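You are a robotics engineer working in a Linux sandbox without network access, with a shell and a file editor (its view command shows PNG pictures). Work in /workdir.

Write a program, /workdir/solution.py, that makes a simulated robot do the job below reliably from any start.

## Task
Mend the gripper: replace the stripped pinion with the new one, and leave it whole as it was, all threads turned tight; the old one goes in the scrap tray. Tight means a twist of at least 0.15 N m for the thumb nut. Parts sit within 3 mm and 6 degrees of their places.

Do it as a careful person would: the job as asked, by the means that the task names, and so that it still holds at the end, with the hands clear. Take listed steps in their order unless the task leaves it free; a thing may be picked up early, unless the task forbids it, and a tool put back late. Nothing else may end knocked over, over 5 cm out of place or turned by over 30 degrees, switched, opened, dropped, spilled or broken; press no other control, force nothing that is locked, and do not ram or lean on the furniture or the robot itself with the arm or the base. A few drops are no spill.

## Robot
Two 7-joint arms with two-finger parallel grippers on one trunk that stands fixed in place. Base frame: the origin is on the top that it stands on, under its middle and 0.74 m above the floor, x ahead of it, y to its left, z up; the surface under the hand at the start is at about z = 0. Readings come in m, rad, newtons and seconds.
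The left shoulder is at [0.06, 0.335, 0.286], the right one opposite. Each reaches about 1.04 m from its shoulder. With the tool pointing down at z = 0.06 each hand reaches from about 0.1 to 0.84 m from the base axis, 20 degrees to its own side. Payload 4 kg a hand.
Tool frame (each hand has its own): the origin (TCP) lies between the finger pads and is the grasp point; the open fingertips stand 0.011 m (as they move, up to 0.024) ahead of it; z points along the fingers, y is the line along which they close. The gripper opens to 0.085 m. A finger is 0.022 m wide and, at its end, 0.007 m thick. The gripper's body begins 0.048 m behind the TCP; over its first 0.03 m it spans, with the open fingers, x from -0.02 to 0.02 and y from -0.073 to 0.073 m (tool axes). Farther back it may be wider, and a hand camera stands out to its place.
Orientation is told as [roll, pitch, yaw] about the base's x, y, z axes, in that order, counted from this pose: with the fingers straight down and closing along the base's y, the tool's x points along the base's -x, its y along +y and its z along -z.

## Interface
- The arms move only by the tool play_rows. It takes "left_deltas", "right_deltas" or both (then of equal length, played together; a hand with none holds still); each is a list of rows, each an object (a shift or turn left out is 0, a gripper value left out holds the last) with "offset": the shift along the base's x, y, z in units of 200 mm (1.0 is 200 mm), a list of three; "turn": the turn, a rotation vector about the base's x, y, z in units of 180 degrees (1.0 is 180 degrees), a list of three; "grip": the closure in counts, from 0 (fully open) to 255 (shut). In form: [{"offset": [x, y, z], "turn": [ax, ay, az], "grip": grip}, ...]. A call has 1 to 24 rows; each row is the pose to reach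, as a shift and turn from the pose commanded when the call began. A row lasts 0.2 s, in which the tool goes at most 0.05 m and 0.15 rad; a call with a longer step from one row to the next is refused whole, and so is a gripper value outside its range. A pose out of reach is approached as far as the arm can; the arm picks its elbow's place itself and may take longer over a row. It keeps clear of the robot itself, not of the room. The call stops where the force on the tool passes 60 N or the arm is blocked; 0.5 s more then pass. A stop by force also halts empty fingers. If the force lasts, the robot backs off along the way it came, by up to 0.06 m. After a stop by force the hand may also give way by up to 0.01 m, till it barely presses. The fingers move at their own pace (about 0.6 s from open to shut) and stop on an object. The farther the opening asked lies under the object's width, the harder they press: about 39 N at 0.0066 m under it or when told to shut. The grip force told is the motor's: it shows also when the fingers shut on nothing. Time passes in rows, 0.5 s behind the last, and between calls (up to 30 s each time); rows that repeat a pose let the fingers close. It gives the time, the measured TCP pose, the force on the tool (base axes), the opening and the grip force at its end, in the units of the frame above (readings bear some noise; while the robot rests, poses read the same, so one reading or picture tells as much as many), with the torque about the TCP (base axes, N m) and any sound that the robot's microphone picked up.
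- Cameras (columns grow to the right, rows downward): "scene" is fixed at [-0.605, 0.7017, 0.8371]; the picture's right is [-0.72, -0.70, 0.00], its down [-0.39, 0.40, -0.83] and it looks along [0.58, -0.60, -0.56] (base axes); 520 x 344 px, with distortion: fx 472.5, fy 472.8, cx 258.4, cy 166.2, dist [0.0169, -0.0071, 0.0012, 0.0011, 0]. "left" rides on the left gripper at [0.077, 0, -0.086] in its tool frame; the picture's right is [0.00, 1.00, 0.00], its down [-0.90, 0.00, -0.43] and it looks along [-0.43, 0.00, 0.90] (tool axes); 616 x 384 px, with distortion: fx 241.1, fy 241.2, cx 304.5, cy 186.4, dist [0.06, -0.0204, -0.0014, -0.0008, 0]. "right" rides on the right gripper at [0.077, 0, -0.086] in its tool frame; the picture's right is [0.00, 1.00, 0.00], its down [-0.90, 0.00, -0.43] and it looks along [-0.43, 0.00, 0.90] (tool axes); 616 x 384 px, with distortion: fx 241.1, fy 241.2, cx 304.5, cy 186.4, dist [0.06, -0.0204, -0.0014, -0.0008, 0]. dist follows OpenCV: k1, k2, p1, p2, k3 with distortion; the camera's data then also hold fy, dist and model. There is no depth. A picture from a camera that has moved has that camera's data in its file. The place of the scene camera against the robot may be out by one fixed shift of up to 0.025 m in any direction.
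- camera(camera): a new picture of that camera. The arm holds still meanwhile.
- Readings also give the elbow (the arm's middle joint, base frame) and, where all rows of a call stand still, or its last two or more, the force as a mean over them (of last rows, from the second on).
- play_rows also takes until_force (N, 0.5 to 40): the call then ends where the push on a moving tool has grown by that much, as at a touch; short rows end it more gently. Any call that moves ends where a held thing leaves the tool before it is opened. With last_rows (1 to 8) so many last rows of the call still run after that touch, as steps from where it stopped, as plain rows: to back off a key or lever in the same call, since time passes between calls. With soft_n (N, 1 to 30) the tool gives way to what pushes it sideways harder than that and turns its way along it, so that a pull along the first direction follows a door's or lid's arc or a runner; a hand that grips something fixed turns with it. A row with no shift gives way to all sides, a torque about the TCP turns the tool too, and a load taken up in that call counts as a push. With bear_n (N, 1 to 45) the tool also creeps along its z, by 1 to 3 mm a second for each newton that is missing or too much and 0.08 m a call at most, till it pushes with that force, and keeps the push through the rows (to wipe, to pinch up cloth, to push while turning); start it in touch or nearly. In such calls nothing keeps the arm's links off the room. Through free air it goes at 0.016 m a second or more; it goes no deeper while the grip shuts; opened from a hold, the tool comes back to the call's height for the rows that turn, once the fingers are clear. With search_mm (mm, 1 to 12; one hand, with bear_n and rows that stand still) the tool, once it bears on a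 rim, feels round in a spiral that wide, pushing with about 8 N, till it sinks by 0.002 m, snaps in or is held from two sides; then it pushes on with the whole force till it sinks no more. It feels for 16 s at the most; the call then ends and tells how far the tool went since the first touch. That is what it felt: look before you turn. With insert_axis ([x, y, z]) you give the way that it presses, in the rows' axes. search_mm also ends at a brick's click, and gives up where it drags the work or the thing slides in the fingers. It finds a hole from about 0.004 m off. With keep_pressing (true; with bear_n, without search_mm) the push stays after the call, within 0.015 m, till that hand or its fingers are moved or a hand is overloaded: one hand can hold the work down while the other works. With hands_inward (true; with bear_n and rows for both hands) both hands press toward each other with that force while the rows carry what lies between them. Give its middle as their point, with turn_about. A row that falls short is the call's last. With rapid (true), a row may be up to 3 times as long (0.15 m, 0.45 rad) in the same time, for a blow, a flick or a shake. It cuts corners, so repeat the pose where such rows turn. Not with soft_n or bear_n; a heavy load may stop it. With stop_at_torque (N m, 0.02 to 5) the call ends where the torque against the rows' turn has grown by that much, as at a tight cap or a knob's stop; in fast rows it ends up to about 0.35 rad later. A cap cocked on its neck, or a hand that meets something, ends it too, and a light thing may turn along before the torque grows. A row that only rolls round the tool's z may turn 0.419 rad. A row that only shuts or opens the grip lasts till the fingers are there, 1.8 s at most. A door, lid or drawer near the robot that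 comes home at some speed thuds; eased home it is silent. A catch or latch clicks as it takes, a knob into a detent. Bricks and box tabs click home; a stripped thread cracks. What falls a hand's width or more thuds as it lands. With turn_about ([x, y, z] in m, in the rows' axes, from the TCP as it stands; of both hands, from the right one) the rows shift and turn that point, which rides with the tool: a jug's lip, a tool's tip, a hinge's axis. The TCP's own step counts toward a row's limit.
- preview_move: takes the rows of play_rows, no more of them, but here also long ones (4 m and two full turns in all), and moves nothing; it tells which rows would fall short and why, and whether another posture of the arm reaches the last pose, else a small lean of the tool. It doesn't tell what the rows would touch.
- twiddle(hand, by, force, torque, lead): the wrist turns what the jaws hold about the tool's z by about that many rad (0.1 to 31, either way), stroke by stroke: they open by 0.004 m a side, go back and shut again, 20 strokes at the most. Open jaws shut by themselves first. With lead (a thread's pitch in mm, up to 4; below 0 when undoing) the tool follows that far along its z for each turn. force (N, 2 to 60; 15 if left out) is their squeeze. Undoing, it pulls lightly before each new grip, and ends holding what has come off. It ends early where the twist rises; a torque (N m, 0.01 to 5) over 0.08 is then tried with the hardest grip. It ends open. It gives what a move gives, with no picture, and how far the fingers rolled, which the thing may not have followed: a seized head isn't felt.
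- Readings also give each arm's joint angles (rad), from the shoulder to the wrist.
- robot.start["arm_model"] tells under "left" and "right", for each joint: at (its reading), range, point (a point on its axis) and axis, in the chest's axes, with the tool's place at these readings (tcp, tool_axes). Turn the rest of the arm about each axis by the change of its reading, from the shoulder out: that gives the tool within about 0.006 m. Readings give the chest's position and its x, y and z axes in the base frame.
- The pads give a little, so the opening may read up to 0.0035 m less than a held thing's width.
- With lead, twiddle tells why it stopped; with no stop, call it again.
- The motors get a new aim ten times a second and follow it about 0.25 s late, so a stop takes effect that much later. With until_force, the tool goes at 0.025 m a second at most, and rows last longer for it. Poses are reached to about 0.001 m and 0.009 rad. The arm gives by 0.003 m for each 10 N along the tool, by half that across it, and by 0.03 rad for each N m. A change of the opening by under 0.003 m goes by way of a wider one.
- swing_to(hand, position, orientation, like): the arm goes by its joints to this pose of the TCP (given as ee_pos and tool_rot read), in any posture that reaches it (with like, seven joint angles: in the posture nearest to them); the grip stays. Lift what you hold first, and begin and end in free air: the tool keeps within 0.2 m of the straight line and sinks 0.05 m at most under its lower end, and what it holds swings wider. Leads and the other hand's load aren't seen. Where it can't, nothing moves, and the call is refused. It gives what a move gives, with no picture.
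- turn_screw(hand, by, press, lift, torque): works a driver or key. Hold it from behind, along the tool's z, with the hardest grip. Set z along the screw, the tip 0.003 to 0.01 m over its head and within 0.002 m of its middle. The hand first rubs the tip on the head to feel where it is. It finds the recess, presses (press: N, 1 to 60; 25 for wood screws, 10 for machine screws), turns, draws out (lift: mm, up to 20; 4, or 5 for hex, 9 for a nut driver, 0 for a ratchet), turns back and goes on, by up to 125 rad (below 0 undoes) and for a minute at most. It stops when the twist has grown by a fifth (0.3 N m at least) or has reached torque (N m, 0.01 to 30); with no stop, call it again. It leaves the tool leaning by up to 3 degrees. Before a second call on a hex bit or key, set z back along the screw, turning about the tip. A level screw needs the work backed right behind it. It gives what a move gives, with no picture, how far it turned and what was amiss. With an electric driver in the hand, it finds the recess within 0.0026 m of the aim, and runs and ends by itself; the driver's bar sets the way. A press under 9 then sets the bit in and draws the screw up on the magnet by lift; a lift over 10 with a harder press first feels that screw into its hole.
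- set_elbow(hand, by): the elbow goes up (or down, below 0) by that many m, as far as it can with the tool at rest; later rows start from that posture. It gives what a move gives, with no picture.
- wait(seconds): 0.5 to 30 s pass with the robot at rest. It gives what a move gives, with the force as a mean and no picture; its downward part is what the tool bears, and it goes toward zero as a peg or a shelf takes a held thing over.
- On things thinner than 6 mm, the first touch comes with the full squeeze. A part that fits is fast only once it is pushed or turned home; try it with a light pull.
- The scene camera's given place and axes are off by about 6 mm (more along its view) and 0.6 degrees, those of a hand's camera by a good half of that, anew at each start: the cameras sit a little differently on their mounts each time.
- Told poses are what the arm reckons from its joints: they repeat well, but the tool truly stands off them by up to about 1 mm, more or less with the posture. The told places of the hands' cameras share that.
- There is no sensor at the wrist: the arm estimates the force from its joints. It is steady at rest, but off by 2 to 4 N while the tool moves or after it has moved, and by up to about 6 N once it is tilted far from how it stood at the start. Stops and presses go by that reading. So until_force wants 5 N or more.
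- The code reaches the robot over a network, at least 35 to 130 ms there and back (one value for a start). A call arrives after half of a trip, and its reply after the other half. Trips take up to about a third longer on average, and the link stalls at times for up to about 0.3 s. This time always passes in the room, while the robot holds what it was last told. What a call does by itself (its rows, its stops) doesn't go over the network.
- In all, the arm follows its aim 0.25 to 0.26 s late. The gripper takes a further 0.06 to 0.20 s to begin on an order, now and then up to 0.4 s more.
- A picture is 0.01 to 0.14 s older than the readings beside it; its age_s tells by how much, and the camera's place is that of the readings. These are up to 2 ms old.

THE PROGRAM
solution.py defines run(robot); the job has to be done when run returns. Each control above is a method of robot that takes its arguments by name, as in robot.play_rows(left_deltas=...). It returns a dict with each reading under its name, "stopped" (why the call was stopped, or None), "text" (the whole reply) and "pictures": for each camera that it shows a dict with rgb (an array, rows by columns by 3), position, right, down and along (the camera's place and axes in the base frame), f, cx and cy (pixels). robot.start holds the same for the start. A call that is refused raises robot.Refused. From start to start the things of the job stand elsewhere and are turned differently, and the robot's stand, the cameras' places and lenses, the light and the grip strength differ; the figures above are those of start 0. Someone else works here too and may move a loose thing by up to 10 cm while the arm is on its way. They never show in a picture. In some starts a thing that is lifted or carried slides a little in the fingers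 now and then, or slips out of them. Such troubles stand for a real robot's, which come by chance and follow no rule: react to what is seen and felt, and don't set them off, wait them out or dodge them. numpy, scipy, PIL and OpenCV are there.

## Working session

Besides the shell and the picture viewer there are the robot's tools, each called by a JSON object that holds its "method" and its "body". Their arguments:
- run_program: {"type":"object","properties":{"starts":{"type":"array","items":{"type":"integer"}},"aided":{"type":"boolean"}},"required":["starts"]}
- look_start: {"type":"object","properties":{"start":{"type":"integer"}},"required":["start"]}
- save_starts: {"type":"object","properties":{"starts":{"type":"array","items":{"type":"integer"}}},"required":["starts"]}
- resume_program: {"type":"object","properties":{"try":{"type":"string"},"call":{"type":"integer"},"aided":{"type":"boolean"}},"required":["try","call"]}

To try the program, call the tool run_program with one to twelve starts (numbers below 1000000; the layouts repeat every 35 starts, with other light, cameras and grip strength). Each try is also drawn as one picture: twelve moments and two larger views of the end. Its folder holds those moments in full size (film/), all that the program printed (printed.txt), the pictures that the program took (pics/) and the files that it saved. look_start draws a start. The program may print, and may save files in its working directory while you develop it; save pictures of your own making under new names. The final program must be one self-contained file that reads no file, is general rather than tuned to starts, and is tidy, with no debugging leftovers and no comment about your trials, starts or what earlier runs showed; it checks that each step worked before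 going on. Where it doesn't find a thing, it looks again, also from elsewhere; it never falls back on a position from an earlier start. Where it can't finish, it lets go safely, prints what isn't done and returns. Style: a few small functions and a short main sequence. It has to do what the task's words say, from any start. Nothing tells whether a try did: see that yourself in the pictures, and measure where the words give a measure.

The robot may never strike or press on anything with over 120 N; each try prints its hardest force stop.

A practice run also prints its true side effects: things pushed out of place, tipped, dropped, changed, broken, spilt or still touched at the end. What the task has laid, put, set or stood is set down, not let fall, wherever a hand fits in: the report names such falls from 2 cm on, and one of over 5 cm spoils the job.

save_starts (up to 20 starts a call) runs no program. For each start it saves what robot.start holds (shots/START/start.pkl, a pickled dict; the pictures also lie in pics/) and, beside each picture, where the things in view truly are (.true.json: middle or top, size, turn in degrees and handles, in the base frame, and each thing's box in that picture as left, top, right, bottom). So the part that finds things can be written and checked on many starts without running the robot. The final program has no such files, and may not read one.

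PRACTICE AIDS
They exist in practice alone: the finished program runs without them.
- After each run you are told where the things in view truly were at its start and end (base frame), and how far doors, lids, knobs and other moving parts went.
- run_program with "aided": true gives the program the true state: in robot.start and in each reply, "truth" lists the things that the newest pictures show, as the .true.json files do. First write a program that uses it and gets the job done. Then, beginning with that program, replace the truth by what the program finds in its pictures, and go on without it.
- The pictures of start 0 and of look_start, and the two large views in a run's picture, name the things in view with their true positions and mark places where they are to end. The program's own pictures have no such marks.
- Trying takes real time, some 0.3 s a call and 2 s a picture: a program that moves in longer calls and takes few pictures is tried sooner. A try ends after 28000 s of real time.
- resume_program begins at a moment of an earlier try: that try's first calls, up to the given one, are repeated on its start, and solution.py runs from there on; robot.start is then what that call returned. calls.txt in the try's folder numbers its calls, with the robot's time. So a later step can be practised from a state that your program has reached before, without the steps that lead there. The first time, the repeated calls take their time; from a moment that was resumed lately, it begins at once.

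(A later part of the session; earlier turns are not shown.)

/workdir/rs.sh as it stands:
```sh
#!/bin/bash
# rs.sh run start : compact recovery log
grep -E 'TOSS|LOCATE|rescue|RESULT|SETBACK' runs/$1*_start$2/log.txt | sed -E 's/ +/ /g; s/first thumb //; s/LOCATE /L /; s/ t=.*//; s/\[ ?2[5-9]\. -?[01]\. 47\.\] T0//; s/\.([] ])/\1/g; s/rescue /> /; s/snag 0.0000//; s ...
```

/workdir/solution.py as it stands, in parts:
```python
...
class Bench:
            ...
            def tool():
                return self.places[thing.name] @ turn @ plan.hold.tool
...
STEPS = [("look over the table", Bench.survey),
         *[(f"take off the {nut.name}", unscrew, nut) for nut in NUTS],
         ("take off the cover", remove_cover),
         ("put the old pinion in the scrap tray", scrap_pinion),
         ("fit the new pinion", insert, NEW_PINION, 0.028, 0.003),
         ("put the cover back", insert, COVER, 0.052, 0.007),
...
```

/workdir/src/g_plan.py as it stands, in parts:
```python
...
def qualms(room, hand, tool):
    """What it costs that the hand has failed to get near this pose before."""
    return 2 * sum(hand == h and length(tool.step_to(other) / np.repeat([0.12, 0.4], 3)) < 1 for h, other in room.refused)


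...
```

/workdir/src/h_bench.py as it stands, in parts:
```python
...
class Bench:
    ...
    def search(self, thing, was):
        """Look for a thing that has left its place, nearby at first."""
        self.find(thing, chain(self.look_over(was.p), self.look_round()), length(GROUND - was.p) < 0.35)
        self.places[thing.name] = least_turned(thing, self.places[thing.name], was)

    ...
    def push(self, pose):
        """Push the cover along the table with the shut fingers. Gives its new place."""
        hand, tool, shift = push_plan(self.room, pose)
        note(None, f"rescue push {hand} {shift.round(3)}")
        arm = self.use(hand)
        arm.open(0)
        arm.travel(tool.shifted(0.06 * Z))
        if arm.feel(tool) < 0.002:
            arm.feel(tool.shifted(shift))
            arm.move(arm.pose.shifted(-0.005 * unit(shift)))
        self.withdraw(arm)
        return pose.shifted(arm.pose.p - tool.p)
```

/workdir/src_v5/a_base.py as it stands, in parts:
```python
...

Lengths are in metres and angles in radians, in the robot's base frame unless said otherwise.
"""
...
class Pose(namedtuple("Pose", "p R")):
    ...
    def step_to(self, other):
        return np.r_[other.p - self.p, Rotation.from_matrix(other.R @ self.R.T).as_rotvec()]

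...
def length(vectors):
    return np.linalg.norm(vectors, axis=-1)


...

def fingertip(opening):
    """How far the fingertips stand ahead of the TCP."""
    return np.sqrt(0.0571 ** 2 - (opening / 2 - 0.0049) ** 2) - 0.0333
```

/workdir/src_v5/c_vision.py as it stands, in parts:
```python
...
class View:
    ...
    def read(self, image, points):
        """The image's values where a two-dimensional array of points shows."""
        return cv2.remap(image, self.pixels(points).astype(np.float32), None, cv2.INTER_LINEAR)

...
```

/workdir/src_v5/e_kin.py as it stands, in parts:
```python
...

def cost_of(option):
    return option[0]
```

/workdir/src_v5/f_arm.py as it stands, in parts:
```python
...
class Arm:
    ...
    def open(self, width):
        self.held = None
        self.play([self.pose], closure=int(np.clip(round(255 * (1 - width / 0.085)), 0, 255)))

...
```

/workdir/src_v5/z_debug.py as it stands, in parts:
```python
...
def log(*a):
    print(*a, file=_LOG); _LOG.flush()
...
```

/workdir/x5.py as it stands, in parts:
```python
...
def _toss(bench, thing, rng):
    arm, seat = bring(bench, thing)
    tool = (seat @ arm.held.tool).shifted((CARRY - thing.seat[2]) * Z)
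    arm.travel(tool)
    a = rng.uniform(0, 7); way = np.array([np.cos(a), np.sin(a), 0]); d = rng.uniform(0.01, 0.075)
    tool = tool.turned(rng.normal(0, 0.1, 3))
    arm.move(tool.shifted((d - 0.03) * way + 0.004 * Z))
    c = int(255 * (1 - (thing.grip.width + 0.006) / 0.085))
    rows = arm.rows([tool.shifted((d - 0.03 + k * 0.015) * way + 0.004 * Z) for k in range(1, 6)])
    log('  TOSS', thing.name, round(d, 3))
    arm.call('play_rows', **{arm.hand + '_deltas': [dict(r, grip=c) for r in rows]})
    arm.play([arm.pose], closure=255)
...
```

```bash
cd /workdir && sed -i 's/            arm.feel(tool.shifted(shift))$/            arm.feel(tool.shifted(shift), force=9)/' src/h_bench.py && sed -e "s/_CYCLES = .*/_CYCLES = {'cover': 7}/" -e 's/rng.uniform(0.01, 0.075)/rng.uniform(0.03, 0.10)/' -e "/note(bench, 'old')/d" -e '/tosses(OLD_PINION)/d' x5.py > x8.py && cat src/[a-z]_*.py x8.py > solution.py && python3 -m py_compile solution.py
```

```text
(no output)
```

{"method": "run_program", "body": {"starts": [1,5,9,14,17,23], "aided": true}}

```text
start 1: the program ran to its end; ended at 1267 s after 757 calls; force stops 0; side effects: none; picture: runs/045_start1/film.png
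truly, at the start (base frame, m): gripper body middle [0.146, -0.136, 0.025], turned -125.0 degrees; short rack finger middle [0.085, -0.117, 0.025], turned -125.0 degrees; long rack finger middle [0.123, -0.096, 0.025], turned -125.0 degrees; new pinion middle [0.234, -0.378, 0.012], turned -138.0 degrees; window cover middle [0.141, -0.133, 0.036], turned -125.0 degrees; thumb nut middle [0.156, -0.11, 0.047], turned -125.0 degrees; thumb nut middle [0.125, -0.155, 0.047], turned -125.0 degrees; stripped pinion middle [0.141, -0.133, 0.032], turned -125.0 degrees; scrap tray top [0.153, 0.062, 0.004], turned -78.0 degrees; leaflet middle [0.436, -0.194, 0.133], turned -77.0 degrees; scrap tray middle [0.153, 0.062, 0.015], turned -78.0 degrees; hex key set middle [0.504, -0.64, 0.014], turned 115.0 degrees
truly, at the end (base frame, m): gripper body middle [0.158, -0.146, 0.025], turned -126.0 degrees; short rack finger middle [0.098, -0.126, 0.025], turned -127.0 degrees; long rack finger middle [0.136, -0.106, 0.025], turned -126.0 degrees; new pinion middle [0.234, -0.378, 0.012], turned -138.0 degrees; window cover middle [0.273, -0.289, 0.005], turned -66.0 degrees; thumb nut middle [0.236, -0.053, 0.007], turned 104.0 degrees; thumb nut middle [0.248, -0.229, 0.007], turned 114.0 degrees; stripped pinion middle [0.153, -0.142, 0.032], turned -124.0 degrees; scrap tray top [0.153, 0.062, 0.004], turned -78.0 degrees; leaflet middle [0.436, -0.194, 0.133], turned -77.0 degrees; scrap tray middle [0.153, 0.062, 0.015], turned -78.0 degrees; hex key set middle [0.504, -0.64, 0.014], turned 115.0 degrees
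cover 0 True
cover 1 True
cover 2 True
cover 3 True
cover 4 True
cover 5 True
cover 6 True
t 1267.0 cpu 99

start 5: the program ran to its end; ended at 1207 s after 791 calls; force stops 0; side effects: none; picture: runs/045_start5/film.png
truly, at the start (base frame, m): gripper body middle [0.177, -0.136, 0.025], turned -65.0 degrees; short rack finger middle [0.13, -0.18, 0.025], turned -65.0 degrees; long rack finger middle [0.131, -0.136, 0.025], turned -65.0 degrees; new pinion middle [0.213, 0.088, 0.012], turned 137.0 degrees; window cover middle [0.171, -0.139, 0.036], turned -65.0 degrees; thumb nut middle [0.159, -0.114, 0.047], turned -65.0 degrees; thumb nut middle [0.182, -0.163, 0.047], turned -65.0 degrees; scrap tray top [0.029, 0.147, 0.004], turned -118.0 degrees; hex key set middle [0.504, -0.54, 0.014], turned 115.0 degrees; leaflet middle [0.386, -0.018, 0.133], turned -91.0 degrees; safety goggles middle [0.594, -0.95, 0.037], turned -80.0 degrees
truly, at the end (base frame, m): gripper body middle [0.177, -0.136, 0.025], turned -65.0 degrees; short rack finger middle [0.13, -0.178, 0.025], turned -65.0 degrees; long rack finger middle [0.131, -0.136, 0.025], turned -65.0 degrees; new pinion middle [0.213, 0.088, 0.012], turned 137.0 degrees; window cover middle [-0.004, -0.165, 0.005], turned 56.0 degrees; thumb nut middle [0.172, -0.004, 0.007], turned 174.0 degrees; thumb nut middle [0.22, -0.26, 0.007], turned -154.0 degrees; stripped pinion middle [0.171, -0.138, 0.032], turned -65.0 degrees; scrap tray top [0.029, 0.147, 0.004], turned -118.0 degrees; scrap tray middle [0.029, 0.147, 0.015], turned -118.0 degrees; leaflet middle [0.386, -0.018, 0.133], turned -91.0 degrees
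cover 0 True
cover 1 True
cover 2 True
cover 3 True
cover 4 True
cover 5 True
cover 6 True
t 1207.2 cpu 114

start 9: the program ran to its end; ended at 674 s after 341 calls; force stops 0; side effects: none; picture: runs/045_start9/film.png
truly, at the start (base frame, m): gripper body middle [0.208, -0.223, 0.025], turned -112.0 degrees; short rack finger middle [0.145, -0.218, 0.025], turned -112.0 degrees; long rack finger middle [0.177, -0.189, 0.025], turned -112.0 degrees; new pinion middle [-0.05, -0.495, 0.012], turned 118.0 degrees; window cover middle [0.202, -0.221, 0.036], turned -112.0 degrees; thumb nut middle [0.213, -0.196, 0.047], turned -112.0 degrees; thumb nut middle [0.192, -0.246, 0.047], turned -112.0 degrees; stripped pinion middle [0.202, -0.221, 0.032], turned -112.0 degrees; scrap tray top [0.17, 0.008, 0.004], turned -93.0 degrees; leaflet middle [0.44, -0.414, 0.133], turned -93.0 degrees; scrap tray middle [0.17, 0.008, 0.015], turned -93.0 degrees
truly, at the end (base frame, m): gripper body middle [0.209, -0.221, 0.025], turned -110.0 degrees; short rack finger middle [0.146, -0.218, 0.025], turned -110.0 degrees; long rack finger middle [0.177, -0.189, 0.025], turned -110.0 degrees; new pinion middle [-0.05, -0.495, 0.012], turned 118.0 degrees; window cover middle [0.301, -0.004, 0.005], turned -139.0 degrees; thumb nut middle [0.268, -0.101, 0.007], turned 157.0 degrees; thumb nut middle [0.267, -0.324, 0.007], turned 157.0 degrees; stripped pinion middle [0.204, -0.219, 0.032], turned -110.0 degrees; scrap tray top [0.17, 0.008, 0.004], turned -93.0 degrees; scrap tray middle [0.17, 0.008, 0.015], turned -93.0 degrees; calculator middle [0.484, 0.25, 0.01], turned -98.0 degrees
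Setback: swing_to was refused: it found no way there; nothing moved
cover 0 False
t 673.6 cpu 28

start 14: the program ran to its end; ended at 1669 s after 944 calls; force stops 0; side effects: none; picture: runs/045_start14/film.png
truly, at the start (base frame, m): gripper body middle [0.195, -0.023, 0.025], turned -115.0 degrees; short rack finger middle [0.132, -0.014, 0.025], turned -115.0 degrees; long rack finger middle [0.166, 0.013, 0.025], turned -115.0 degrees; new pinion middle [0.022, -0.214, 0.012], turned 42.0 degrees; window cover middle [0.189, -0.02, 0.036], turned -115.0 degrees; thumb nut middle [0.201, 0.005, 0.047], turned -115.0 degrees; thumb nut middle [0.178, -0.044, 0.047], turned -115.0 degrees; stripped pinion middle [0.189, -0.02, 0.032], turned -115.0 degrees; scrap tray top [0.214, 0.259, 0.004], turned -91.0 degrees; leaflet middle [0.444, -0.023, 0.133], turned -84.0 degrees; scrap tray middle [0.214, 0.259, 0.015], turned -91.0 degrees; calculator middle [0.483, 0.55, 0.01], turned -98.0 degrees
truly, at the end (base frame, m): gripper body middle [0.194, -0.029, 0.025], turned -107.0 degrees; short rack finger middle [0.131, -0.029, 0.025], turned -107.0 degrees; long rack finger middle [0.158, -0.001, 0.025], turned -106.0 degrees; new pinion middle [0.022, -0.214, 0.012], turned 42.0 degrees; window cover middle [0.283, -0.211, 0.005], turned -47.0 degrees; thumb nut middle [0.236, -0.131, 0.007], turned 157.0 degrees; thumb nut middle [0.172, -0.149, 0.007], turned 159.0 degrees; stripped pinion middle [0.187, -0.027, 0.032], turned -113.0 degrees; scrap tray top [0.214, 0.259, 0.004], turned -91.0 degrees; leaflet middle [0.444, -0.023, 0.133], turned -84.0 degrees; hex key set middle [0.504, -0.54, 0.014], turned 115.0 degrees
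cover 0 True
cover 1 True
cover 2 True
cover 3 True
cover 4 True
cover 5 True
cover 6 True
t 1669.0 cpu 145

start 17: the program ran to its end; ended at 1145 s after 703 calls; force stops 0; side effects: none; picture: runs/045_start17/film.png
truly, at the start (base frame, m): gripper body middle [0.226, 0.167, 0.025], turned 86.0 degrees; short rack finger middle [0.288, 0.182, 0.025], turned 86.0 degrees; long rack finger middle [0.266, 0.145, 0.025], turned 86.0 degrees; new pinion middle [0.046, 0.246, 0.012], turned 136.0 degrees; window cover middle [0.233, 0.166, 0.036], turned 86.0 degrees; thumb nut middle [0.231, 0.139, 0.047], turned 86.0 degrees; thumb nut middle [0.234, 0.193, 0.047], turned 86.0 degrees; stripped pinion middle [0.233, 0.166, 0.032], turned 86.0 degrees; scrap tray top [0.136, -0.158, 0.004], turned 110.0 degrees; scrap tray middle [0.136, -0.158, 0.015], turned 110.0 degrees
truly, at the end (base frame, m): gripper body middle [0.225, 0.166, 0.025], turned 87.0 degrees; short rack finger middle [0.286, 0.182, 0.025], turned 87.0 degrees; long rack finger middle [0.265, 0.145, 0.025], turned 87.0 degrees; new pinion middle [0.046, 0.246, 0.012], turned 136.0 degrees; window cover middle [0.141, 0.045, 0.005], turned 56.0 degrees; thumb nut middle [0.236, 0.028, 0.007], turned -32.0 degrees; thumb nut middle [0.252, 0.3, 0.007], turned -32.0 degrees; stripped pinion middle [0.231, 0.166, 0.032], turned 86.0 degrees; scrap tray top [0.136, -0.158, 0.004], turned 110.0 degrees; scrap tray middle [0.136, -0.158, 0.015], turned 110.0 degrees; leaflet middle [-0.179, 0.029, 0.133], turned 93.0 degrees
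cover 0 True
cover 1 True
cover 2 True
cover 3 True
cover 4 True
cover 5 True
cover 6 True
t 1145.3 cpu 103

start 23: the program ran to its end; ended at 1359 s after 852 calls; force stops 0; side effects: none; picture: runs/045_start23/film.png
truly, at the start (base frame, m): gripper body middle [0.242, -0.175, 0.025], turned 89.0 degrees; short rack finger middle [0.303, -0.157, 0.025], turned 89.0 degrees; long rack finger middle [0.283, -0.196, 0.025], turned 89.0 degrees; new pinion middle [0.171, -0.317, 0.012], turned 51.0 degrees; window cover middle [0.249, -0.175, 0.036], turned 89.0 degrees; thumb nut middle [0.248, -0.202, 0.047], turned 89.0 degrees; thumb nut middle [0.249, -0.148, 0.047], turned 89.0 degrees; stripped pinion middle [0.249, -0.175, 0.032], turned 89.0 degrees; scrap tray top [0.323, -0.42, 0.004], turned 112.0 degrees; scrap tray middle [0.323, -0.42, 0.015], turned 112.0 degrees
truly, at the end (base frame, m): gripper body middle [0.244, -0.174, 0.025], turned 90.0 degrees; short rack finger middle [0.306, -0.154, 0.025], turned 90.0 degrees; long rack finger middle [0.286, -0.192, 0.025], turned 90.0 degrees; new pinion middle [0.171, -0.317, 0.012], turned 51.0 degrees; window cover middle [0.364, -0.276, 0.005], turned -179.0 degrees; thumb nut middle [0.269, -0.309, 0.007], turned -31.0 degrees; thumb nut middle [0.253, -0.037, 0.007], turned -29.0 degrees; stripped pinion middle [0.251, -0.174, 0.032], turned 89.0 degrees; scrap tray top [0.323, -0.42, 0.004], turned 112.0 degrees; scrap tray middle [0.323, -0.42, 0.015], turned 112.0 degrees
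cover 0 True
cover 1 True
cover 2 True
cover 3 True
cover 4 True
cover 5 True
cover 6 True
t 1358.9 cpu 117
```

```bash
cd /workdir; for s in 1 5 14 17 23; do grep -c 'rescue push' runs/045_start$s/log.txt; done | tr '\n' ' '; echo; ./rs.sh 045 9 | cut -c1-200; grep -B7 -m1 'SETBACK' runs/045_start9/log.txt | cut -c1-170; grep -h -A14 'rescue push' runs/045_start*/log.txt | grep -E 'push|until_f' | sed -E 's/play_ //; s/, /,/g; s/0\././g; s/r\[.*F/F/' | cut -c1-100 | head -30
```

```text
0 0 1 0 0 
 TOSS cover 0.087
   [93 6 21] T27 TRUE [95 6 23] T26
   [93 7 21] T29 TRUE [95 6 23] T26| > left -0.75 w 0.0456 x -0.037 lean 0.25 |==== SETBACK swing_to was refused: it found no way there; nothing moved| RESULT False|
  REFUSED swing_to it found no way there; nothing moved
  #325 t650.0 play_ l  p[-0.0142, 0.2051, 0.4798] r[0.002, -0.003, 1.056] w0.0461 g29 F[0.6, 1.5, -0.9] Mz0.15 q [-0.   1.9  0. ] e0.68 
  #326 t651.4 swing l  p[-0.0158, 0.2059, 0.4196] r[-0.002, 0.0, 1.038] w0.0461 g29 F[0.8, 0.5, 1.3] Mz0.0 q [-0.   1.8  0. ] e0.67 
  REFUSED swing_to it found no way there; nothing moved
  #327 t652.6 play_ l  p[-0.0155, 0.2063, 0.4803] r[-0.002, 0.002, 1.04] w0.0461 g29 F[0.7, 1.0, -0.4] Mz0.11 q [-0.   1.9  0. ] e0.68 
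  #328 t654.0 swing l  p[-0.0173, 0.2063, 0.4198] r[0.002, 0.003, 1.032] w0.0461 g29 F[0.2, 1.5, 1.5] Mz0.01 q [-0.   1.7  0. ] e0.67 
  REFUSED swing_to it found no way there; nothing moved
==== SETBACK swing_to was refused: it found no way there; nothing moved t=654.0 cpu=27 fitter=left
     rescue push right [ .016 -.119  .   ]
  #471 t86.8 r {'until_force': 6} p[.2576,.0377,.026] F[-.5,-1.1,1.2] Mz.28 q [.6 .6 1.6] e.59 
  #472 t866.2 r {'until_force': 9} p[.2731,-.0809,.0272] F[.4,1.9,2.7] Mz.16 q [.7 .4 1.7] e.62 
```

```bash
cd /workdir && sed -n '/rescue left/,$p' runs/045_start9/log.txt | grep -v ' pic ' | sed -E 's/play_ //; s/, /,/g; s/0\././g; s/ F\[.*Mz[-.0-9]*//' | cut -c1-150 | head -50
```

```text
     rescue left tilt -.75 w .0456 x -.037 lean .25 snag .0000
  #311 t624.1 l  p[.2496,-.306,.1256] r[.002,.0,-2.429] w.0536 g0 q [-.2  1.3 -1.9] e.50 
  #313 t625.5 l  p[.197,-.2832,.1356] r[.031,-.25,-2.271] w.0536 g0 q [-.4  1.  -1.9] e.58 
  #314 t626.5 l  p[.1979,-.2833,.0851] r[.028,-.25,-2.271] w.0536 g0 q [-.5  .9 -1.8] e.56 
  #315 t628.4 l {'until_force': 6} p[.1924,-.2897,.0567] r[.028,-.25,-2.272] w.0536 g0 q [-.5  .8 -1.8] e.54 
  #316 t629.9 l  p[.1923,-.2897,.0567] r[.028,-.25,-2.272] w.0461 g29 q [-.5  .8 -1.8] e.54 
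  #317 t632.3 l  p[.1925,-.2898,.123] r[.028,-.25,-2.272] w.0461 g29 q [-.4  1.  -1.9] e.57 
  preview short ["row 2,3 (row 2: the arm would meet the robot's body; short by .04 m and .681 rad; another posture of the arm reaches the last pose)"
  preview short ['row 2,3 (row 2: the arm would meet the other arm; short by .055 m and .942 rad; another posture of the arm reaches the last pose)']
  #320 t637.1 l  p[.1929,-.2893,.3699] r[.028,-.25,-2.271] w.0461 g29 q [-.4  1.6 -2.1] e.60 
  #321 t643.9 swing l  p[.0912,.1885,.42] r[.002,-.002,1.785] w.0461 g29 q [ .   1.8 -. ] e.67 
  #322 t646.4 swing l  p[-.0132,.204,.4195] r[.002,-.003,1.056] w.0461 g29 q [-.   1.8  . ] e.67 
  REFUSED swing_to it found no way there; nothing moved
  #323 t647.5 l  p[-.013,.2048,.48] r[.002,-.002,1.058] w.0461 g29 q [-.   1.9  . ] e.68 
  #324 t648.9 swing l  p[-.0144,.2043,.4199] r[.002,-.004,1.058] w.0461 g29 q [-.   1.8  . ] e.67 
  REFUSED swing_to it found no way there; nothing moved
  #325 t65.0 l  p[-.0142,.2051,.4798] r[.002,-.003,1.056] w.0461 g29 q [-.   1.9  . ] e.68 
  #326 t651.4 swing l  p[-.0158,.2059,.4196] r[-.002,.0,1.038] w.0461 g29 q [-.   1.8  . ] e.67 
  REFUSED swing_to it found no way there; nothing moved
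  #327 t652.6 l  p[-.0155,.2063,.4803] r[-.002,.002,1.04] w.0461 g29 q [-.   1.9  . ] e.68 
  #328 t654.0 swing l  p[-.0173,.2063,.4198] r[.002,.003,1.032] w.0461 g29 q [-.   1.7  . ] e.67 
  REFUSED swing_to it found no way there; nothing moved
==== SETBACK swing_to was refused: it found no way there; nothing moved t=654.0 cpu=27 fitter=left
  RESULT False
  #329 t654.9 l  p[-.0172,.2063,.42] r[.002,.003,1.032] w.0461 g29 q [-.   1.7  . ] e.67 
  #330 t66.0 swing l  p[.1573,.2205,.4196] r[-.006,.0,2.279] w.0461 g29 q [.  1.7 . ] e.67 
  #331 t665.7 swing l  p[.3285,.0204,.3698] r[-.002,.0,-2.449] w.0461 g29 q [ .1  1.5 -1.6] e.69 
  #333 t667.8 l  p[.3288,.0199,.0946] r[.006,-.751,-2.449] w.0461 g29 q [-.4  .9 -.9] e.56 
  #334 t668.7 l  p[.3288,.0203,.0645] r[.006,-.751,-2.449] w.0461 g29 q [-.4  .9 -.8] e.54 
  #335 t671.2 l {'until_force': 6} p[.3284,.02,.0252] r[.004,-.749,-2.449] w.0461 g29 q [-.4  .8 -.8] e.52 {'stopped': "stopped in row 10 (left hand):
  #336 t672.3 l  p[.3284,.0198,.0254] r[-.005,-.749,-2.441] w.0576 g0 q [-.4  .8 -.8] e.52 
  #337 t673.6 l  p[.3598,.0463,.0697] r[-.005,-.747,-2.442] w.0576 g0 q [-.4  1.  -.8] e.54 
end 673.6 cpu 28.259269574
```

```bash
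cd /workdir && cat > t.py <<'EOF'
import re, glob, numpy as np
for f in sorted(glob.glob('runs/040_start*/log.txt')):
    L = open(f).read().split('\n'); out = []; cur = None
    for i, l in enumerate(L):
        if l.startswith('==== screw'): cur = []; out.append(cur)
        if cur is not None and 'stop_at_torque' in l:
            m = re.search(r'p\[([-.\d]+), ([-.\d]+)', l); p = np.array([float(m[1]), float(m[2])])
            g = re.search(r' g(\d+) ', l)[1]; mz = re.search(r'Mz([-.\d]+)', l)[1]
            pic = next(x for x in L[i:] if ' pic ' in x)
            gy = re.search(r'gripper ?\[[^]]*\] y([-\d]+)', pic)
            nuts = [(np.hypot(float(a) - p[0], float(b) - p[1]), float(y)) for a, b, y in re.findall(r'thumb nu\[([-.\d]+), ([-.\d]+), [-.\d]+\] y([-\d]+)', pic)]
            if gy and nuts and min(nuts)[0] < 0.01: cur.append((min(nuts)[1] - float(gy[1]), 'S' if 'stopped' in l else '', mz))
    print(f[9:16], 'g', g, *['| ' + ' '.join(f"{-((c[k][0] - c[0][0] + 300) % 360 - 300):.0f}{c[k][1]}" for k in range(len(c))) for c in out])
EOF
python3 t.py; ls *.md notes* 2>/dev/null
```

```text
Traceback (most recent call last):
  File "/workdir/t.py", line 7, in <module>
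    m = re.search(r'p\[([-.\d]+), ([-.\d]+)', l); p = np.array([float(m[1]), float(m[2])])
                                                                      ~^^^
TypeError: 'NoneType' object is not subscriptable
```

```bash
cd /workdir && sed -i "s/if cur is not None and 'stop_at_torque' in l:/if cur is not None and 'stop_at_torque' in l and 'play_' in l:/" t.py && python3 t.py
```

```text
start47 g 35 | -0 53 56S 56S 57S | -0 37S 44S 44S
start48 g 32 | -0 42S 40S 49S | -0 48 50S 50S 49S
start49 g 42 | -0 43S 48S 49S | -0 46S 49S 51S
start50 g 29 | -0 62 103 103S 103S 103S | -0 41S 40S 40S
start51 g 30 | -0 39S 45S 49S | -0 58 69S 73S 75S
start52 g 42 | -0 45S 60S 60S | -0 32S 36S 39S
start53 g 35 | -0 45S 49S 49S | -0 49S 52S 53S
start54 g 32 | -0 47 48S 50S 51S | -0 47 50S 55 56S 57S
start57 g 29 | -0 41 42S 42S 43S | -0 40S 46S 46S
start58 g 33 | -0 37S 39S 39S | -0 61S 61S 61S
start62 g 35 | -0 42S 43S 44S | -0 51S 60S 61S
start63 g 35
```

```bash
cd /workdir && python3 - <<'EOF'
p='src/e_kin.py'; s=open(p).read()
s=s.replace('''def cost_of(option):
    return option[0]


''','')
open(p,'w').write(s)
p='src/a_base.py'; s=open(p).read()
s=s.replace('''def fingertip(opening):''','''def cost_of(option):
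    return option[0]


def fingertip(opening):''')
open(p,'w').write(s)
EOF
./build.sh final; cat > chk.py <<'EOF'
import ast, re, collections
src = open('solution.py').read(); tree = ast.parse(src)
uses = collections.Counter()
for n in ast.walk(tree):
    if isinstance(n, ast.Name) and isinstance(n.ctx, ast.Load): uses[n.id] += 1
    if isinstance(n, ast.Attribute) and isinstance(n.ctx, ast.Load): uses[n.attr] += 1
for n in ast.walk(tree):
    if isinstance(n, (ast.FunctionDef, ast.ClassDef)) and not uses[n.name] and not n.name.startswith('__'): print('unused def', n.name)
    if isinstance(n, ast.Attribute) and isinstance(n.ctx, ast.Store) and not uses[n.attr]: print('unused attr', n.attr)
    if isinstance(n, ast.alias) and not uses[(n.asname or n.name)]: print('unused import', n.name)
    if isinstance(n, ast.FunctionDef):
        loads = {m.id for m in ast.walk(n) if isinstance(m, ast.Name) and isinstance(m.ctx, ast.Load)}
        for m in ast.walk(n):
            if isinstance(m, ast.Name) and isinstance(m.ctx, ast.Store) and m.id not in loads and m.id != '_': print('unused local', n.name, m.id)
            if isinstance(m, ast.arg) and m.arg not in loads and m.arg != 'self': print('unused arg', n.name, m.arg)
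        if n.end_lineno - n.lineno > 22: print('long', n.name, n.end_lineno - n.lineno + 1)
for n in tree.body:
    if isinstance(n, ast.Assign):
        for m in ast.walk(n):
            if isinstance(m, ast.Name) and isinstance(m.ctx, ast.Store) and not uses[m.id]: print('unused global', m.id)
L = src.split('\n')
for i, l in enumerate(L):
    if len(l) > 120: print('line', i + 1, len(l))
    if l != l.rstrip(): print('trailing', i + 1)
    if l.startswith('# ----') and (L[i-1] or L[i-2] or not L[i-3]): print('spacing', i + 1)
print(re.findall(r'note\(|truth|open\(["\']|pickle|start \d|trial|TODO', src), repr(src[-60:]))
EOF
python3 chk.py
```

```text
1757 solution.py
long find_leaflet 28
long push_plan 24
unused def run
line 1034 122
[] ':]))\n            return\n    print("The gripper is mended.")\n'
```

```bash
cd /workdir && python3 - <<'EOF'
p='src/g_plan.py'; s=open(p).read()
s=s.replace('''    return 2 * sum(hand == h and length(tool.step_to(other) / np.repeat([0.12, 0.4], 3)) < 1 for h, other in room.refused)
''','''    near = np.repeat([0.12, 0.4], 3)
    return 2 * sum(side == hand and length(tool.step_to(other) / near) < 1 for side, other in room.refused)
''')
open(p,'w').write(s)
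p='src/a_base.py'; s=open(p).read()
s=s.replace('''Lengths are in metres and angles''','''The job is the list STEPS at the end of the file. Every step looks before it acts and checks its
result; after a setback the hands are emptied, fallen parts are stood up, and the step begins again.

Lengths are in metres and angles''')
open(p,'w').write(s)
EOF
./build.sh final; python3 chk.py; rm -rf src_v6; cp -r src src_v6; cp solution.py final_v6.py; md5sum solution.py
```

```text
1761 solution.py
long find_leaflet 28
long push_plan 24
unused def run
[] ':]))\n            return\n    print("The gripper is mended.")\n'
b80d6a53289bb6ba4116cf0dffc9d511  solution.py
```

{"method": "run_program", "body": {"starts": [350,351,352,353,354,355,356,357,358,359,360,361]}}

```text
start 350: the program ran to its end; ended at 1191 s after 613 calls; force stops 0; side effects: none; picture: runs/046_start350/film.png
truly, at the start (base frame, m): gripper body middle [0.207, -0.061, 0.025], turned -78.0 degrees; short rack finger middle [0.151, -0.093, 0.025], turned -78.0 degrees; long rack finger middle [0.162, -0.05, 0.025], turned -78.0 degrees; new pinion middle [0.154, -0.287, 0.012], turned 72.0 degrees; window cover middle [0.2, -0.062, 0.036], turned -78.0 degrees; thumb nut middle [0.195, -0.036, 0.047], turned -78.0 degrees; thumb nut middle [0.206, -0.089, 0.047], turned -78.0 degrees; stripped pinion middle [0.2, -0.062, 0.032], turned -78.0 degrees; scrap tray top [0.02, 0.184, 0.004], turned -87.0 degrees; leaflet middle [0.46, -0.137, 0.133], turned -84.0 degrees
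truly, at the end (base frame, m): gripper body middle [0.209, -0.06, 0.025], turned -77.0 degrees; short rack finger middle [0.155, -0.092, 0.025], turned -76.0 degrees; long rack finger middle [0.165, -0.051, 0.025], turned -76.0 degrees; new pinion middle [0.203, -0.061, 0.032], turned -48.0 degrees; window cover middle [0.202, -0.061, 0.035], turned -77.0 degrees; thumb nut middle [0.197, -0.035, 0.047], turned -141.0 degrees; thumb nut middle [0.209, -0.088, 0.047], turned 162.0 degrees; stripped pinion middle [0.02, 0.184, 0.016], turned 30.0 degrees; scrap tray top [0.02, 0.184, 0.004], turned -87.0 degrees; leaflet middle [0.46, -0.137, 0.133], turned -84.0 degrees
Setback: the new pinion slipped out of the fingers
The gripper is mended.

start 351: the program ran to its end; ended at 1170 s after 627 calls; force stops 0; side effects: none; picture: runs/046_start351/film.png
truly, at the start (base frame, m): gripper body middle [0.146, -0.136, 0.025], turned -125.0 degrees; short rack finger middle [0.085, -0.117, 0.025], turned -125.0 degrees; long rack finger middle [0.123, -0.096, 0.025], turned -125.0 degrees; new pinion middle [0.234, -0.378, 0.012], turned -138.0 degrees; window cover middle [0.141, -0.133, 0.036], turned -125.0 degrees; thumb nut middle [0.156, -0.11, 0.047], turned -125.0 degrees; thumb nut middle [0.125, -0.155, 0.047], turned -125.0 degrees; stripped pinion middle [0.141, -0.133, 0.032], turned -125.0 degrees; scrap tray top [0.153, 0.062, 0.004], turned -78.0 degrees; hex key set middle [0.504, -0.64, 0.014], turned 115.0 degrees; leaflet middle [0.436, -0.194, 0.133], turned -77.0 degrees
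truly, at the end (base frame, m): gripper body middle [0.147, -0.139, 0.025], turned -126.0 degrees; short rack finger middle [0.086, -0.119, 0.025], turned -126.0 degrees; long rack finger middle [0.124, -0.1, 0.025], turned -125.0 degrees; new pinion middle [0.142, -0.135, 0.032], turned -158.0 degrees; window cover middle [0.142, -0.135, 0.035], turned -126.0 degrees; thumb nut middle [0.158, -0.113, 0.047], turned -168.0 degrees; thumb nut middle [0.126, -0.157, 0.047], turned -180.0 degrees; stripped pinion middle [0.153, 0.06, 0.016], turned -46.0 degrees; scrap tray top [0.153, 0.062, 0.004], turned -78.0 degrees; scrap tray middle [0.153, 0.062, 0.015], turned -78.0 degrees; leaflet middle [0.436, -0.194, 0.133], turned -77.0 degrees
Setback: the new pinion has slid in the fingers
The gripper is mended.

start 352: the program ran to its end; ended at 1143 s after 640 calls; force stops 0; side effects: none; picture: runs/046_start352/film.png
truly, at the start (base frame, m): gripper body middle [0.279, 0.457, 0.025], turned -179.0 degrees; short rack finger middle [0.259, 0.518, 0.025], turned -179.0 degrees; long rack finger middle [0.298, 0.499, 0.025], turned -179.0 degrees; new pinion middle [0.267, 0.247, 0.012], turned -9.0 degrees; window cover middle [0.279, 0.464, 0.036], turned -179.0 degrees; thumb nut middle [0.306, 0.464, 0.047], turned -179.0 degrees; thumb nut middle [0.252, 0.463, 0.047], turned -179.0 degrees; stripped pinion middle [0.279, 0.464, 0.032], turned -179.0 degrees; scrap tray top [0.601, 0.442, 0.004], turned -103.0 degrees; leaflet middle [0.459, 0.094, 0.133], turned -144.0 degrees; scrap tray middle [0.601, 0.442, 0.015], turned -103.0 degrees
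truly, at the end (base frame, m): gripper body middle [0.273, 0.463, 0.025], turned -178.0 degrees; short rack finger middle [0.251, 0.522, 0.025], turned -178.0 degrees; long rack finger middle [0.29, 0.504, 0.025], turned -178.0 degrees; new pinion middle [0.272, 0.469, 0.032], turned 33.0 degrees; window cover middle [0.272, 0.469, 0.035], turned -178.0 degrees; thumb nut middle [0.3, 0.47, 0.047], turned 155.0 degrees; thumb nut middle [0.246, 0.468, 0.047], turned 144.0 degrees; stripped pinion middle [0.602, 0.442, 0.016], turned -151.0 degrees; scrap tray top [0.601, 0.442, 0.004], turned -103.0 degrees; hex key set middle [0.186, -0.314, 0.014], turned 70.0 degrees
Setback: the cover slipped out of the fingers
The gripper is mended.

start 353: the program ran to its end; ended at 1145 s after 616 calls; force stops 0; side effects: none; picture: runs/046_start353/film.png
truly, at the start (base frame, m): gripper body middle [0.37, 0.338, 0.025], turned -116.0 degrees; short rack finger middle [0.306, 0.347, 0.025], turned -116.0 degrees; long rack finger middle [0.341, 0.374, 0.025], turned -116.0 degrees; new pinion middle [0.196, 0.199, 0.012], turned 78.0 degrees; window cover middle [0.364, 0.341, 0.036], turned -116.0 degrees; thumb nut middle [0.375, 0.365, 0.047], turned -116.0 degrees; thumb nut middle [0.352, 0.317, 0.047], turned -116.0 degrees; stripped pinion middle [0.364, 0.341, 0.032], turned -116.0 degrees; scrap tray top [0.445, 0.562, 0.004], turned -128.0 degrees; scrap tray middle [0.445, 0.562, 0.015], turned -128.0 degrees; leaflet middle [0.529, 0.172, 0.133], turned -139.0 degrees
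truly, at the end (base frame, m): gripper body middle [0.369, 0.331, 0.025], turned -116.0 degrees; short rack finger middle [0.306, 0.34, 0.025], turned -116.0 degrees; long rack finger middle [0.34, 0.367, 0.025], turned -116.0 degrees; new pinion middle [0.363, 0.334, 0.032], turned 154.0 degrees; window cover middle [0.362, 0.335, 0.035], turned -116.0 degrees; thumb nut middle [0.375, 0.359, 0.047], turned 111.0 degrees; thumb nut middle [0.351, 0.31, 0.047], turned 94.0 degrees; stripped pinion middle [0.445, 0.564, 0.016], turned -180.0 degrees; scrap tray top [0.445, 0.562, 0.004], turned -128.0 degrees; leaflet middle [0.529, 0.172, 0.133], turned -139.0 degrees; hex key set middle [0.186, -0.314, 0.014], turned 70.0 degrees
Setback: the cover slipped out of the fingers
The gripper is mended.

start 354: the program ran to its end; ended at 1095 s after 578 calls; force stops 0; side effects: none; picture: runs/046_start354/film.png
truly, at the start (base frame, m): gripper body middle [0.169, -0.055, 0.025], turned -16.0 degrees; short rack finger middle [0.171, -0.119, 0.025], turned -16.0 degrees; long rack finger middle [0.139, -0.09, 0.025], turned -16.0 degrees; new pinion middle [0.064, -0.229, 0.012], turned 130.0 degrees; window cover middle [0.167, -0.061, 0.036], turned -16.0 degrees; thumb nut middle [0.141, -0.054, 0.047], turned -16.0 degrees; thumb nut middle [0.193, -0.069, 0.047], turned -16.0 degrees; stripped pinion middle [0.167, -0.061, 0.032], turned -16.0 degrees; scrap tray top [0.286, 0.169, 0.004], turned -100.0 degrees; leaflet middle [0.398, -0.213, 0.133], turned -88.0 degrees; scrap tray middle [0.286, 0.169, 0.015], turned -100.0 degrees; calculator middle [0.483, 0.45, 0.01], turned -98.0 degrees
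truly, at the end (base frame, m): gripper body middle [0.17, -0.053, 0.025], turned -22.0 degrees; short rack finger middle [0.165, -0.116, 0.025], turned -21.0 degrees; long rack finger middle [0.136, -0.084, 0.025], turned -22.0 degrees; new pinion middle [0.167, -0.059, 0.032], turned -142.0 degrees; window cover middle [0.167, -0.059, 0.035], turned -22.0 degrees; thumb nut middle [0.142, -0.049, 0.047], turned 124.0 degrees; thumb nut middle [0.193, -0.069, 0.047], turned -134.0 degrees; stripped pinion middle [0.285, 0.169, 0.016], turned -29.0 degrees; scrap tray top [0.286, 0.169, 0.004], turned -100.0 degrees; leaflet middle [0.398, -0.213, 0.133], turned -88.0 degrees; scrap tray middle [0.286, 0.169, 0.015], turned -100.0 degrees
The gripper is mended.

start 355: the program ran to its end; ended at 1197 s after 629 calls; force stops 0; side effects: none; picture: runs/046_start355/film.png
truly, at the start (base frame, m): gripper body middle [0.177, -0.136, 0.025], turned -65.0 degrees; short rack finger middle [0.13, -0.18, 0.025], turned -65.0 degrees; long rack finger middle [0.131, -0.136, 0.025], turned -65.0 degrees; new pinion middle [0.214, 0.087, 0.012], turned 137.0 degrees; window cover middle [0.171, -0.139, 0.036], turned -65.0 degrees; thumb nut middle [0.159, -0.114, 0.047], turned -65.0 degrees; thumb nut middle [0.182, -0.163, 0.047], turned -65.0 degrees; scrap tray top [0.029, 0.147, 0.004], turned -118.0 degrees; leaflet middle [0.386, -0.018, 0.133], turned -91.0 degrees; hex key set middle [0.504, -0.54, 0.014], turned 115.0 degrees
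truly, at the end (base frame, m): gripper body middle [0.177, -0.137, 0.025], turned -68.0 degrees; short rack finger middle [0.128, -0.176, 0.025], turned -69.0 degrees; long rack finger middle [0.132, -0.134, 0.025], turned -69.0 degrees; new pinion middle [0.171, -0.139, 0.032], turned 140.0 degrees; window cover middle [0.171, -0.139, 0.035], turned -69.0 degrees; thumb nut middle [0.161, -0.114, 0.047], turned -154.0 degrees; thumb nut middle [0.181, -0.165, 0.047], turned -175.0 degrees; stripped pinion middle [0.029, 0.148, 0.016], turned 15.0 degrees; scrap tray top [0.029, 0.147, 0.004], turned -118.0 degrees; leaflet middle [0.386, -0.018, 0.133], turned -91.0 degrees
Setback: the cover slipped out of the fingers
The gripper is mended.

start 356: the program ran to its end; ended at 1077 s after 577 calls; force stops 0; side effects: none; picture: runs/046_start356/film.png
truly, at the start (base frame, m): gripper body middle [0.223, -0.208, 0.025], turned -101.0 degrees; short rack finger middle [0.159, -0.216, 0.025], turned -101.0 degrees; long rack finger middle [0.186, -0.181, 0.025], turned -101.0 degrees; new pinion middle [0.2, -0.073, 0.012], turned -5.0 degrees; window cover middle [0.217, -0.207, 0.036], turned -101.0 degrees; thumb nut middle [0.221, -0.181, 0.047], turned -101.0 degrees; thumb nut middle [0.212, -0.234, 0.047], turned -101.0 degrees; stripped pinion middle [0.217, -0.207, 0.032], turned -101.0 degrees; scrap tray top [0.151, 0.113, 0.004], turned -108.0 degrees; leaflet middle [0.462, -0.072, 0.133], turned -92.0 degrees; scrap tray middle [0.151, 0.113, 0.015], turned -108.0 degrees; hex key set middle [0.504, -0.64, 0.014], turned 115.0 degrees
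truly, at the end (base frame, m): gripper body middle [0.223, -0.208, 0.025], turned -99.0 degrees; short rack finger middle [0.16, -0.218, 0.025], turned -98.0 degrees; long rack finger middle [0.185, -0.182, 0.025], turned -99.0 degrees; new pinion middle [0.217, -0.206, 0.032], turned -39.0 degrees; window cover middle [0.217, -0.206, 0.035], turned -99.0 degrees; thumb nut middle [0.221, -0.18, 0.047], turned -137.0 degrees; thumb nut middle [0.212, -0.233, 0.047], turned -120.0 degrees; stripped pinion middle [0.151, 0.115, 0.016], turned -62.0 degrees; scrap tray top [0.151, 0.113, 0.004], turned -108.0 degrees; leaflet middle [0.462, -0.072, 0.133], turned -92.0 degrees
The gripper is mended.

start 357: the program ran to its end; ended at 1051 s after 578 calls; force stops 0; side effects: none; picture: runs/046_start357/film.png
truly, at the start (base frame, m): gripper body middle [0.163, 0.151, 0.025], turned 76.0 degrees; short rack finger middle [0.227, 0.155, 0.025], turned 76.0 degrees; long rack finger middle [0.198, 0.122, 0.025], turned 76.0 degrees; new pinion middle [0.174, 0.506, 0.012], turned 147.0 degrees; window cover middle [0.169, 0.149, 0.036], turned 76.0 degrees; thumb nut middle [0.163, 0.123, 0.047], turned 76.0 degrees; thumb nut middle [0.176, 0.176, 0.047], turned 76.0 degrees; stripped pinion middle [0.169, 0.149, 0.032], turned 76.0 degrees; scrap tray top [0.243, -0.083, 0.004], turned 61.0 degrees; scrap tray middle [0.243, -0.083, 0.015], turned 61.0 degrees
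truly, at the end (base frame, m): gripper body middle [0.159, 0.152, 0.025], turned 78.0 degrees; short rack finger middle [0.222, 0.157, 0.025], turned 77.0 degrees; long rack finger middle [0.195, 0.124, 0.025], turned 78.0 degrees; new pinion middle [0.165, 0.15, 0.032], turned 136.0 degrees; window cover middle [0.166, 0.15, 0.035], turned 78.0 degrees; thumb nut middle [0.159, 0.124, 0.047], turned 37.0 degrees; thumb nut middle [0.171, 0.177, 0.047], turned -5.0 degrees; stripped pinion middle [0.243, -0.083, 0.016], turned 60.0 degrees; scrap tray top [0.243, -0.083, 0.004], turned 61.0 degrees; scrap tray middle [0.243, -0.083, 0.015], turned 61.0 degrees; leaflet middle [-0.146, 0.273, 0.133], turned 91.0 degrees
The gripper is mended.

start 358: the program ran to its end; ended at 1136 s after 596 calls; force stops 0; side effects: none; picture: runs/046_start358/film.png
truly, at the start (base frame, m): gripper body middle [0.171, -0.061, 0.025], turned -89.0 degrees; short rack finger middle [0.11, -0.082, 0.025], turned -89.0 degrees; long rack finger middle [0.129, -0.043, 0.025], turned -89.0 degrees; new pinion middle [0.106, -0.206, 0.012], turned 70.0 degrees; window cover middle [0.164, -0.062, 0.036], turned -89.0 degrees; thumb nut middle [0.164, -0.035, 0.047], turned -89.0 degrees; thumb nut middle [0.165, -0.089, 0.047], turned -89.0 degrees; stripped pinion middle [0.164, -0.062, 0.032], turned -89.0 degrees; scrap tray top [0.196, 0.187, 0.004], turned -101.0 degrees; leaflet middle [0.445, -0.111, 0.133], turned -84.0 degrees; scrap tray middle [0.196, 0.187, 0.015], turned -101.0 degrees; calculator middle [0.483, 0.45, 0.01], turned -98.0 degrees; hex key set middle [0.504, -0.64, 0.014], turned 115.0 degrees
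truly, at the end (base frame, m): gripper body middle [0.174, -0.059, 0.025], turned -88.0 degrees; short rack finger middle [0.114, -0.08, 0.025], turned -88.0 degrees; long rack finger middle [0.132, -0.041, 0.025], turned -88.0 degrees; new pinion middle [0.167, -0.059, 0.032], turned 31.0 degrees; window cover middle [0.168, -0.06, 0.035], turned -88.0 degrees; thumb nut middle [0.166, -0.032, 0.047], turned -129.0 degrees; thumb nut middle [0.168, -0.086, 0.047], turned -149.0 degrees; stripped pinion middle [0.197, 0.187, 0.016], turned -90.0 degrees; scrap tray top [0.196, 0.187, 0.004], turned -101.0 degrees; leaflet middle [0.445, -0.111, 0.133], turned -84.0 degrees; scrap tray middle [0.196, 0.187, 0.015], turned -101.0 degrees
The gripper is mended.

start 359: the program ran to its end; ended at 652 s after 341 calls; force stops 0; side effects: none; picture: runs/046_start359/film.png
truly, at the start (base frame, m): gripper body middle [0.209, -0.223, 0.025], turned -112.0 degrees; short rack finger middle [0.145, -0.218, 0.025], turned -112.0 degrees; long rack finger middle [0.178, -0.189, 0.025], turned -112.0 degrees; new pinion middle [-0.05, -0.495, 0.012], turned 118.0 degrees; window cover middle [0.202, -0.22, 0.036], turned -112.0 degrees; thumb nut middle [0.213, -0.196, 0.047], turned -112.0 degrees; thumb nut middle [0.192, -0.245, 0.047], turned -112.0 degrees; stripped pinion middle [0.202, -0.22, 0.032], turned -112.0 degrees; scrap tray top [0.17, 0.008, 0.004], turned -93.0 degrees; leaflet middle [0.44, -0.413, 0.133], turned -93.0 degrees; scrap tray middle [0.17, 0.008, 0.015], turned -93.0 degrees; calculator middle [0.483, 0.25, 0.01], turned -98.0 degrees
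truly, at the end (base frame, m): gripper body middle [0.209, -0.224, 0.025], turned -111.0 degrees; short rack finger middle [0.145, -0.219, 0.025], turned -112.0 degrees; long rack finger middle [0.177, -0.191, 0.025], turned -112.0 degrees; new pinion middle [0.203, -0.371, 0.012], turned -171.0 degrees; window cover middle [0.316, -0.084, 0.005], turned -111.0 degrees; thumb nut middle [0.203, -0.101, 0.007], turned 152.0 degrees; thumb nut middle [0.251, -0.324, 0.007], turned 151.0 degrees; stripped pinion middle [0.169, 0.007, 0.016], turned -31.0 degrees; scrap tray top [0.17, 0.008, 0.004], turned -93.0 degrees; scrap tray middle [0.17, 0.008, 0.015], turned -93.0 degrees; leaflet middle [0.44, -0.413, 0.133], turned -93.0 degrees
truly, parts that move: stapler arm turns from 0 (shut) to 9 (open) degrees: -0 at the start, -0 to -0 on the way, -0 at the end
Setback: the left arm has no room at [ 0.2  -0.37  0.12]
Setback: the left arm has no room at [ 0.2  -0.37  0.12]
Setback: the left arm has no room at [ 0.2  -0.37  0.12]
Setback: the left arm has no room at [ 0.2  -0.37  0.12]
Setback: the left arm has no room at [ 0.2  -0.37  0.12]
Not done: fit the new pinion; put the cover back; screw the first thumb nut tight; screw the second thumb nut tight; look at the work

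start 360: the program ran to its end; ended at 1092 s after 586 calls; force stops 0; side effects: none; picture: runs/046_start360/film.png
truly, at the start (base frame, m): gripper body middle [0.177, -0.011, 0.025], turned -66.0 degrees; short rack finger middle [0.13, -0.053, 0.025], turned -66.0 degrees; long rack finger middle [0.132, -0.01, 0.025], turned -66.0 degrees; new pinion middle [0.113, -0.167, 0.012], turned 75.0 degrees; window cover middle [0.171, -0.013, 0.036], turned -66.0 degrees; thumb nut middle [0.161, 0.011, 0.047], turned -66.0 degrees; thumb nut middle [0.182, -0.038, 0.047], turned -66.0 degrees; stripped pinion middle [0.171, -0.013, 0.032], turned -66.0 degrees; scrap tray top [0.185, 0.182, 0.004], turned -119.0 degrees; leaflet middle [0.421, -0.112, 0.133], turned -87.0 degrees; scrap tray middle [0.185, 0.182, 0.015], turned -119.0 degrees; calculator middle [0.484, 0.45, 0.01], turned -98.0 degrees
truly, at the end (base frame, m): gripper body middle [0.181, -0.009, 0.025], turned -68.0 degrees; short rack finger middle [0.132, -0.049, 0.025], turned -69.0 degrees; long rack finger middle [0.136, -0.006, 0.025], turned -68.0 degrees; new pinion middle [0.175, -0.011, 0.032], turned 51.0 degrees; window cover middle [0.175, -0.01, 0.035], turned -68.0 degrees; thumb nut middle [0.165, 0.014, 0.047], turned 174.0 degrees; thumb nut middle [0.185, -0.036, 0.047], turned 126.0 degrees; stripped pinion middle [0.185, 0.181, 0.016], turned -120.0 degrees; scrap tray top [0.185, 0.182, 0.004], turned -119.0 degrees; leaflet middle [0.421, -0.112, 0.133], turned -87.0 degrees; scrap tray middle [0.185, 0.182, 0.015], turned -119.0 degrees
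The gripper is mended.

start 361: the program ran to its end; ended at 1218 s after 635 calls; force stops 0; side effects: none; picture: runs/046_start361/film.png
truly, at the start (base frame, m): gripper body middle [0.191, 0.2, 0.025], turned 113.0 degrees; short rack finger middle [0.239, 0.241, 0.025], turned 113.0 degrees; long rack finger middle [0.236, 0.198, 0.025], turned 113.0 degrees; new pinion middle [0.066, 0.127, 0.012], turned 123.0 degrees; window cover middle [0.197, 0.202, 0.036], turned 113.0 degrees; thumb nut middle [0.207, 0.177, 0.047], turned 113.0 degrees; thumb nut middle [0.186, 0.227, 0.047], turned 113.0 degrees; scrap tray top [0.235, -0.098, 0.004], turned 107.0 degrees; scrap tray middle [0.235, -0.098, 0.015], turned 107.0 degrees
truly, at the end (base frame, m): gripper body middle [0.189, 0.198, 0.025], turned 114.0 degrees; short rack finger middle [0.236, 0.241, 0.025], turned 114.0 degrees; long rack finger middle [0.235, 0.197, 0.025], turned 114.0 degrees; new pinion middle [0.195, 0.201, 0.032], turned 114.0 degrees; window cover middle [0.196, 0.201, 0.035], turned 115.0 degrees; thumb nut middle [0.206, 0.176, 0.047], turned -9.0 degrees; thumb nut middle [0.184, 0.225, 0.047], turned 40.0 degrees; stripped pinion middle [0.237, -0.097, 0.016], turned 59.0 degrees; scrap tray top [0.235, -0.098, 0.004], turned 107.0 degrees
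The gripper is mended.
```

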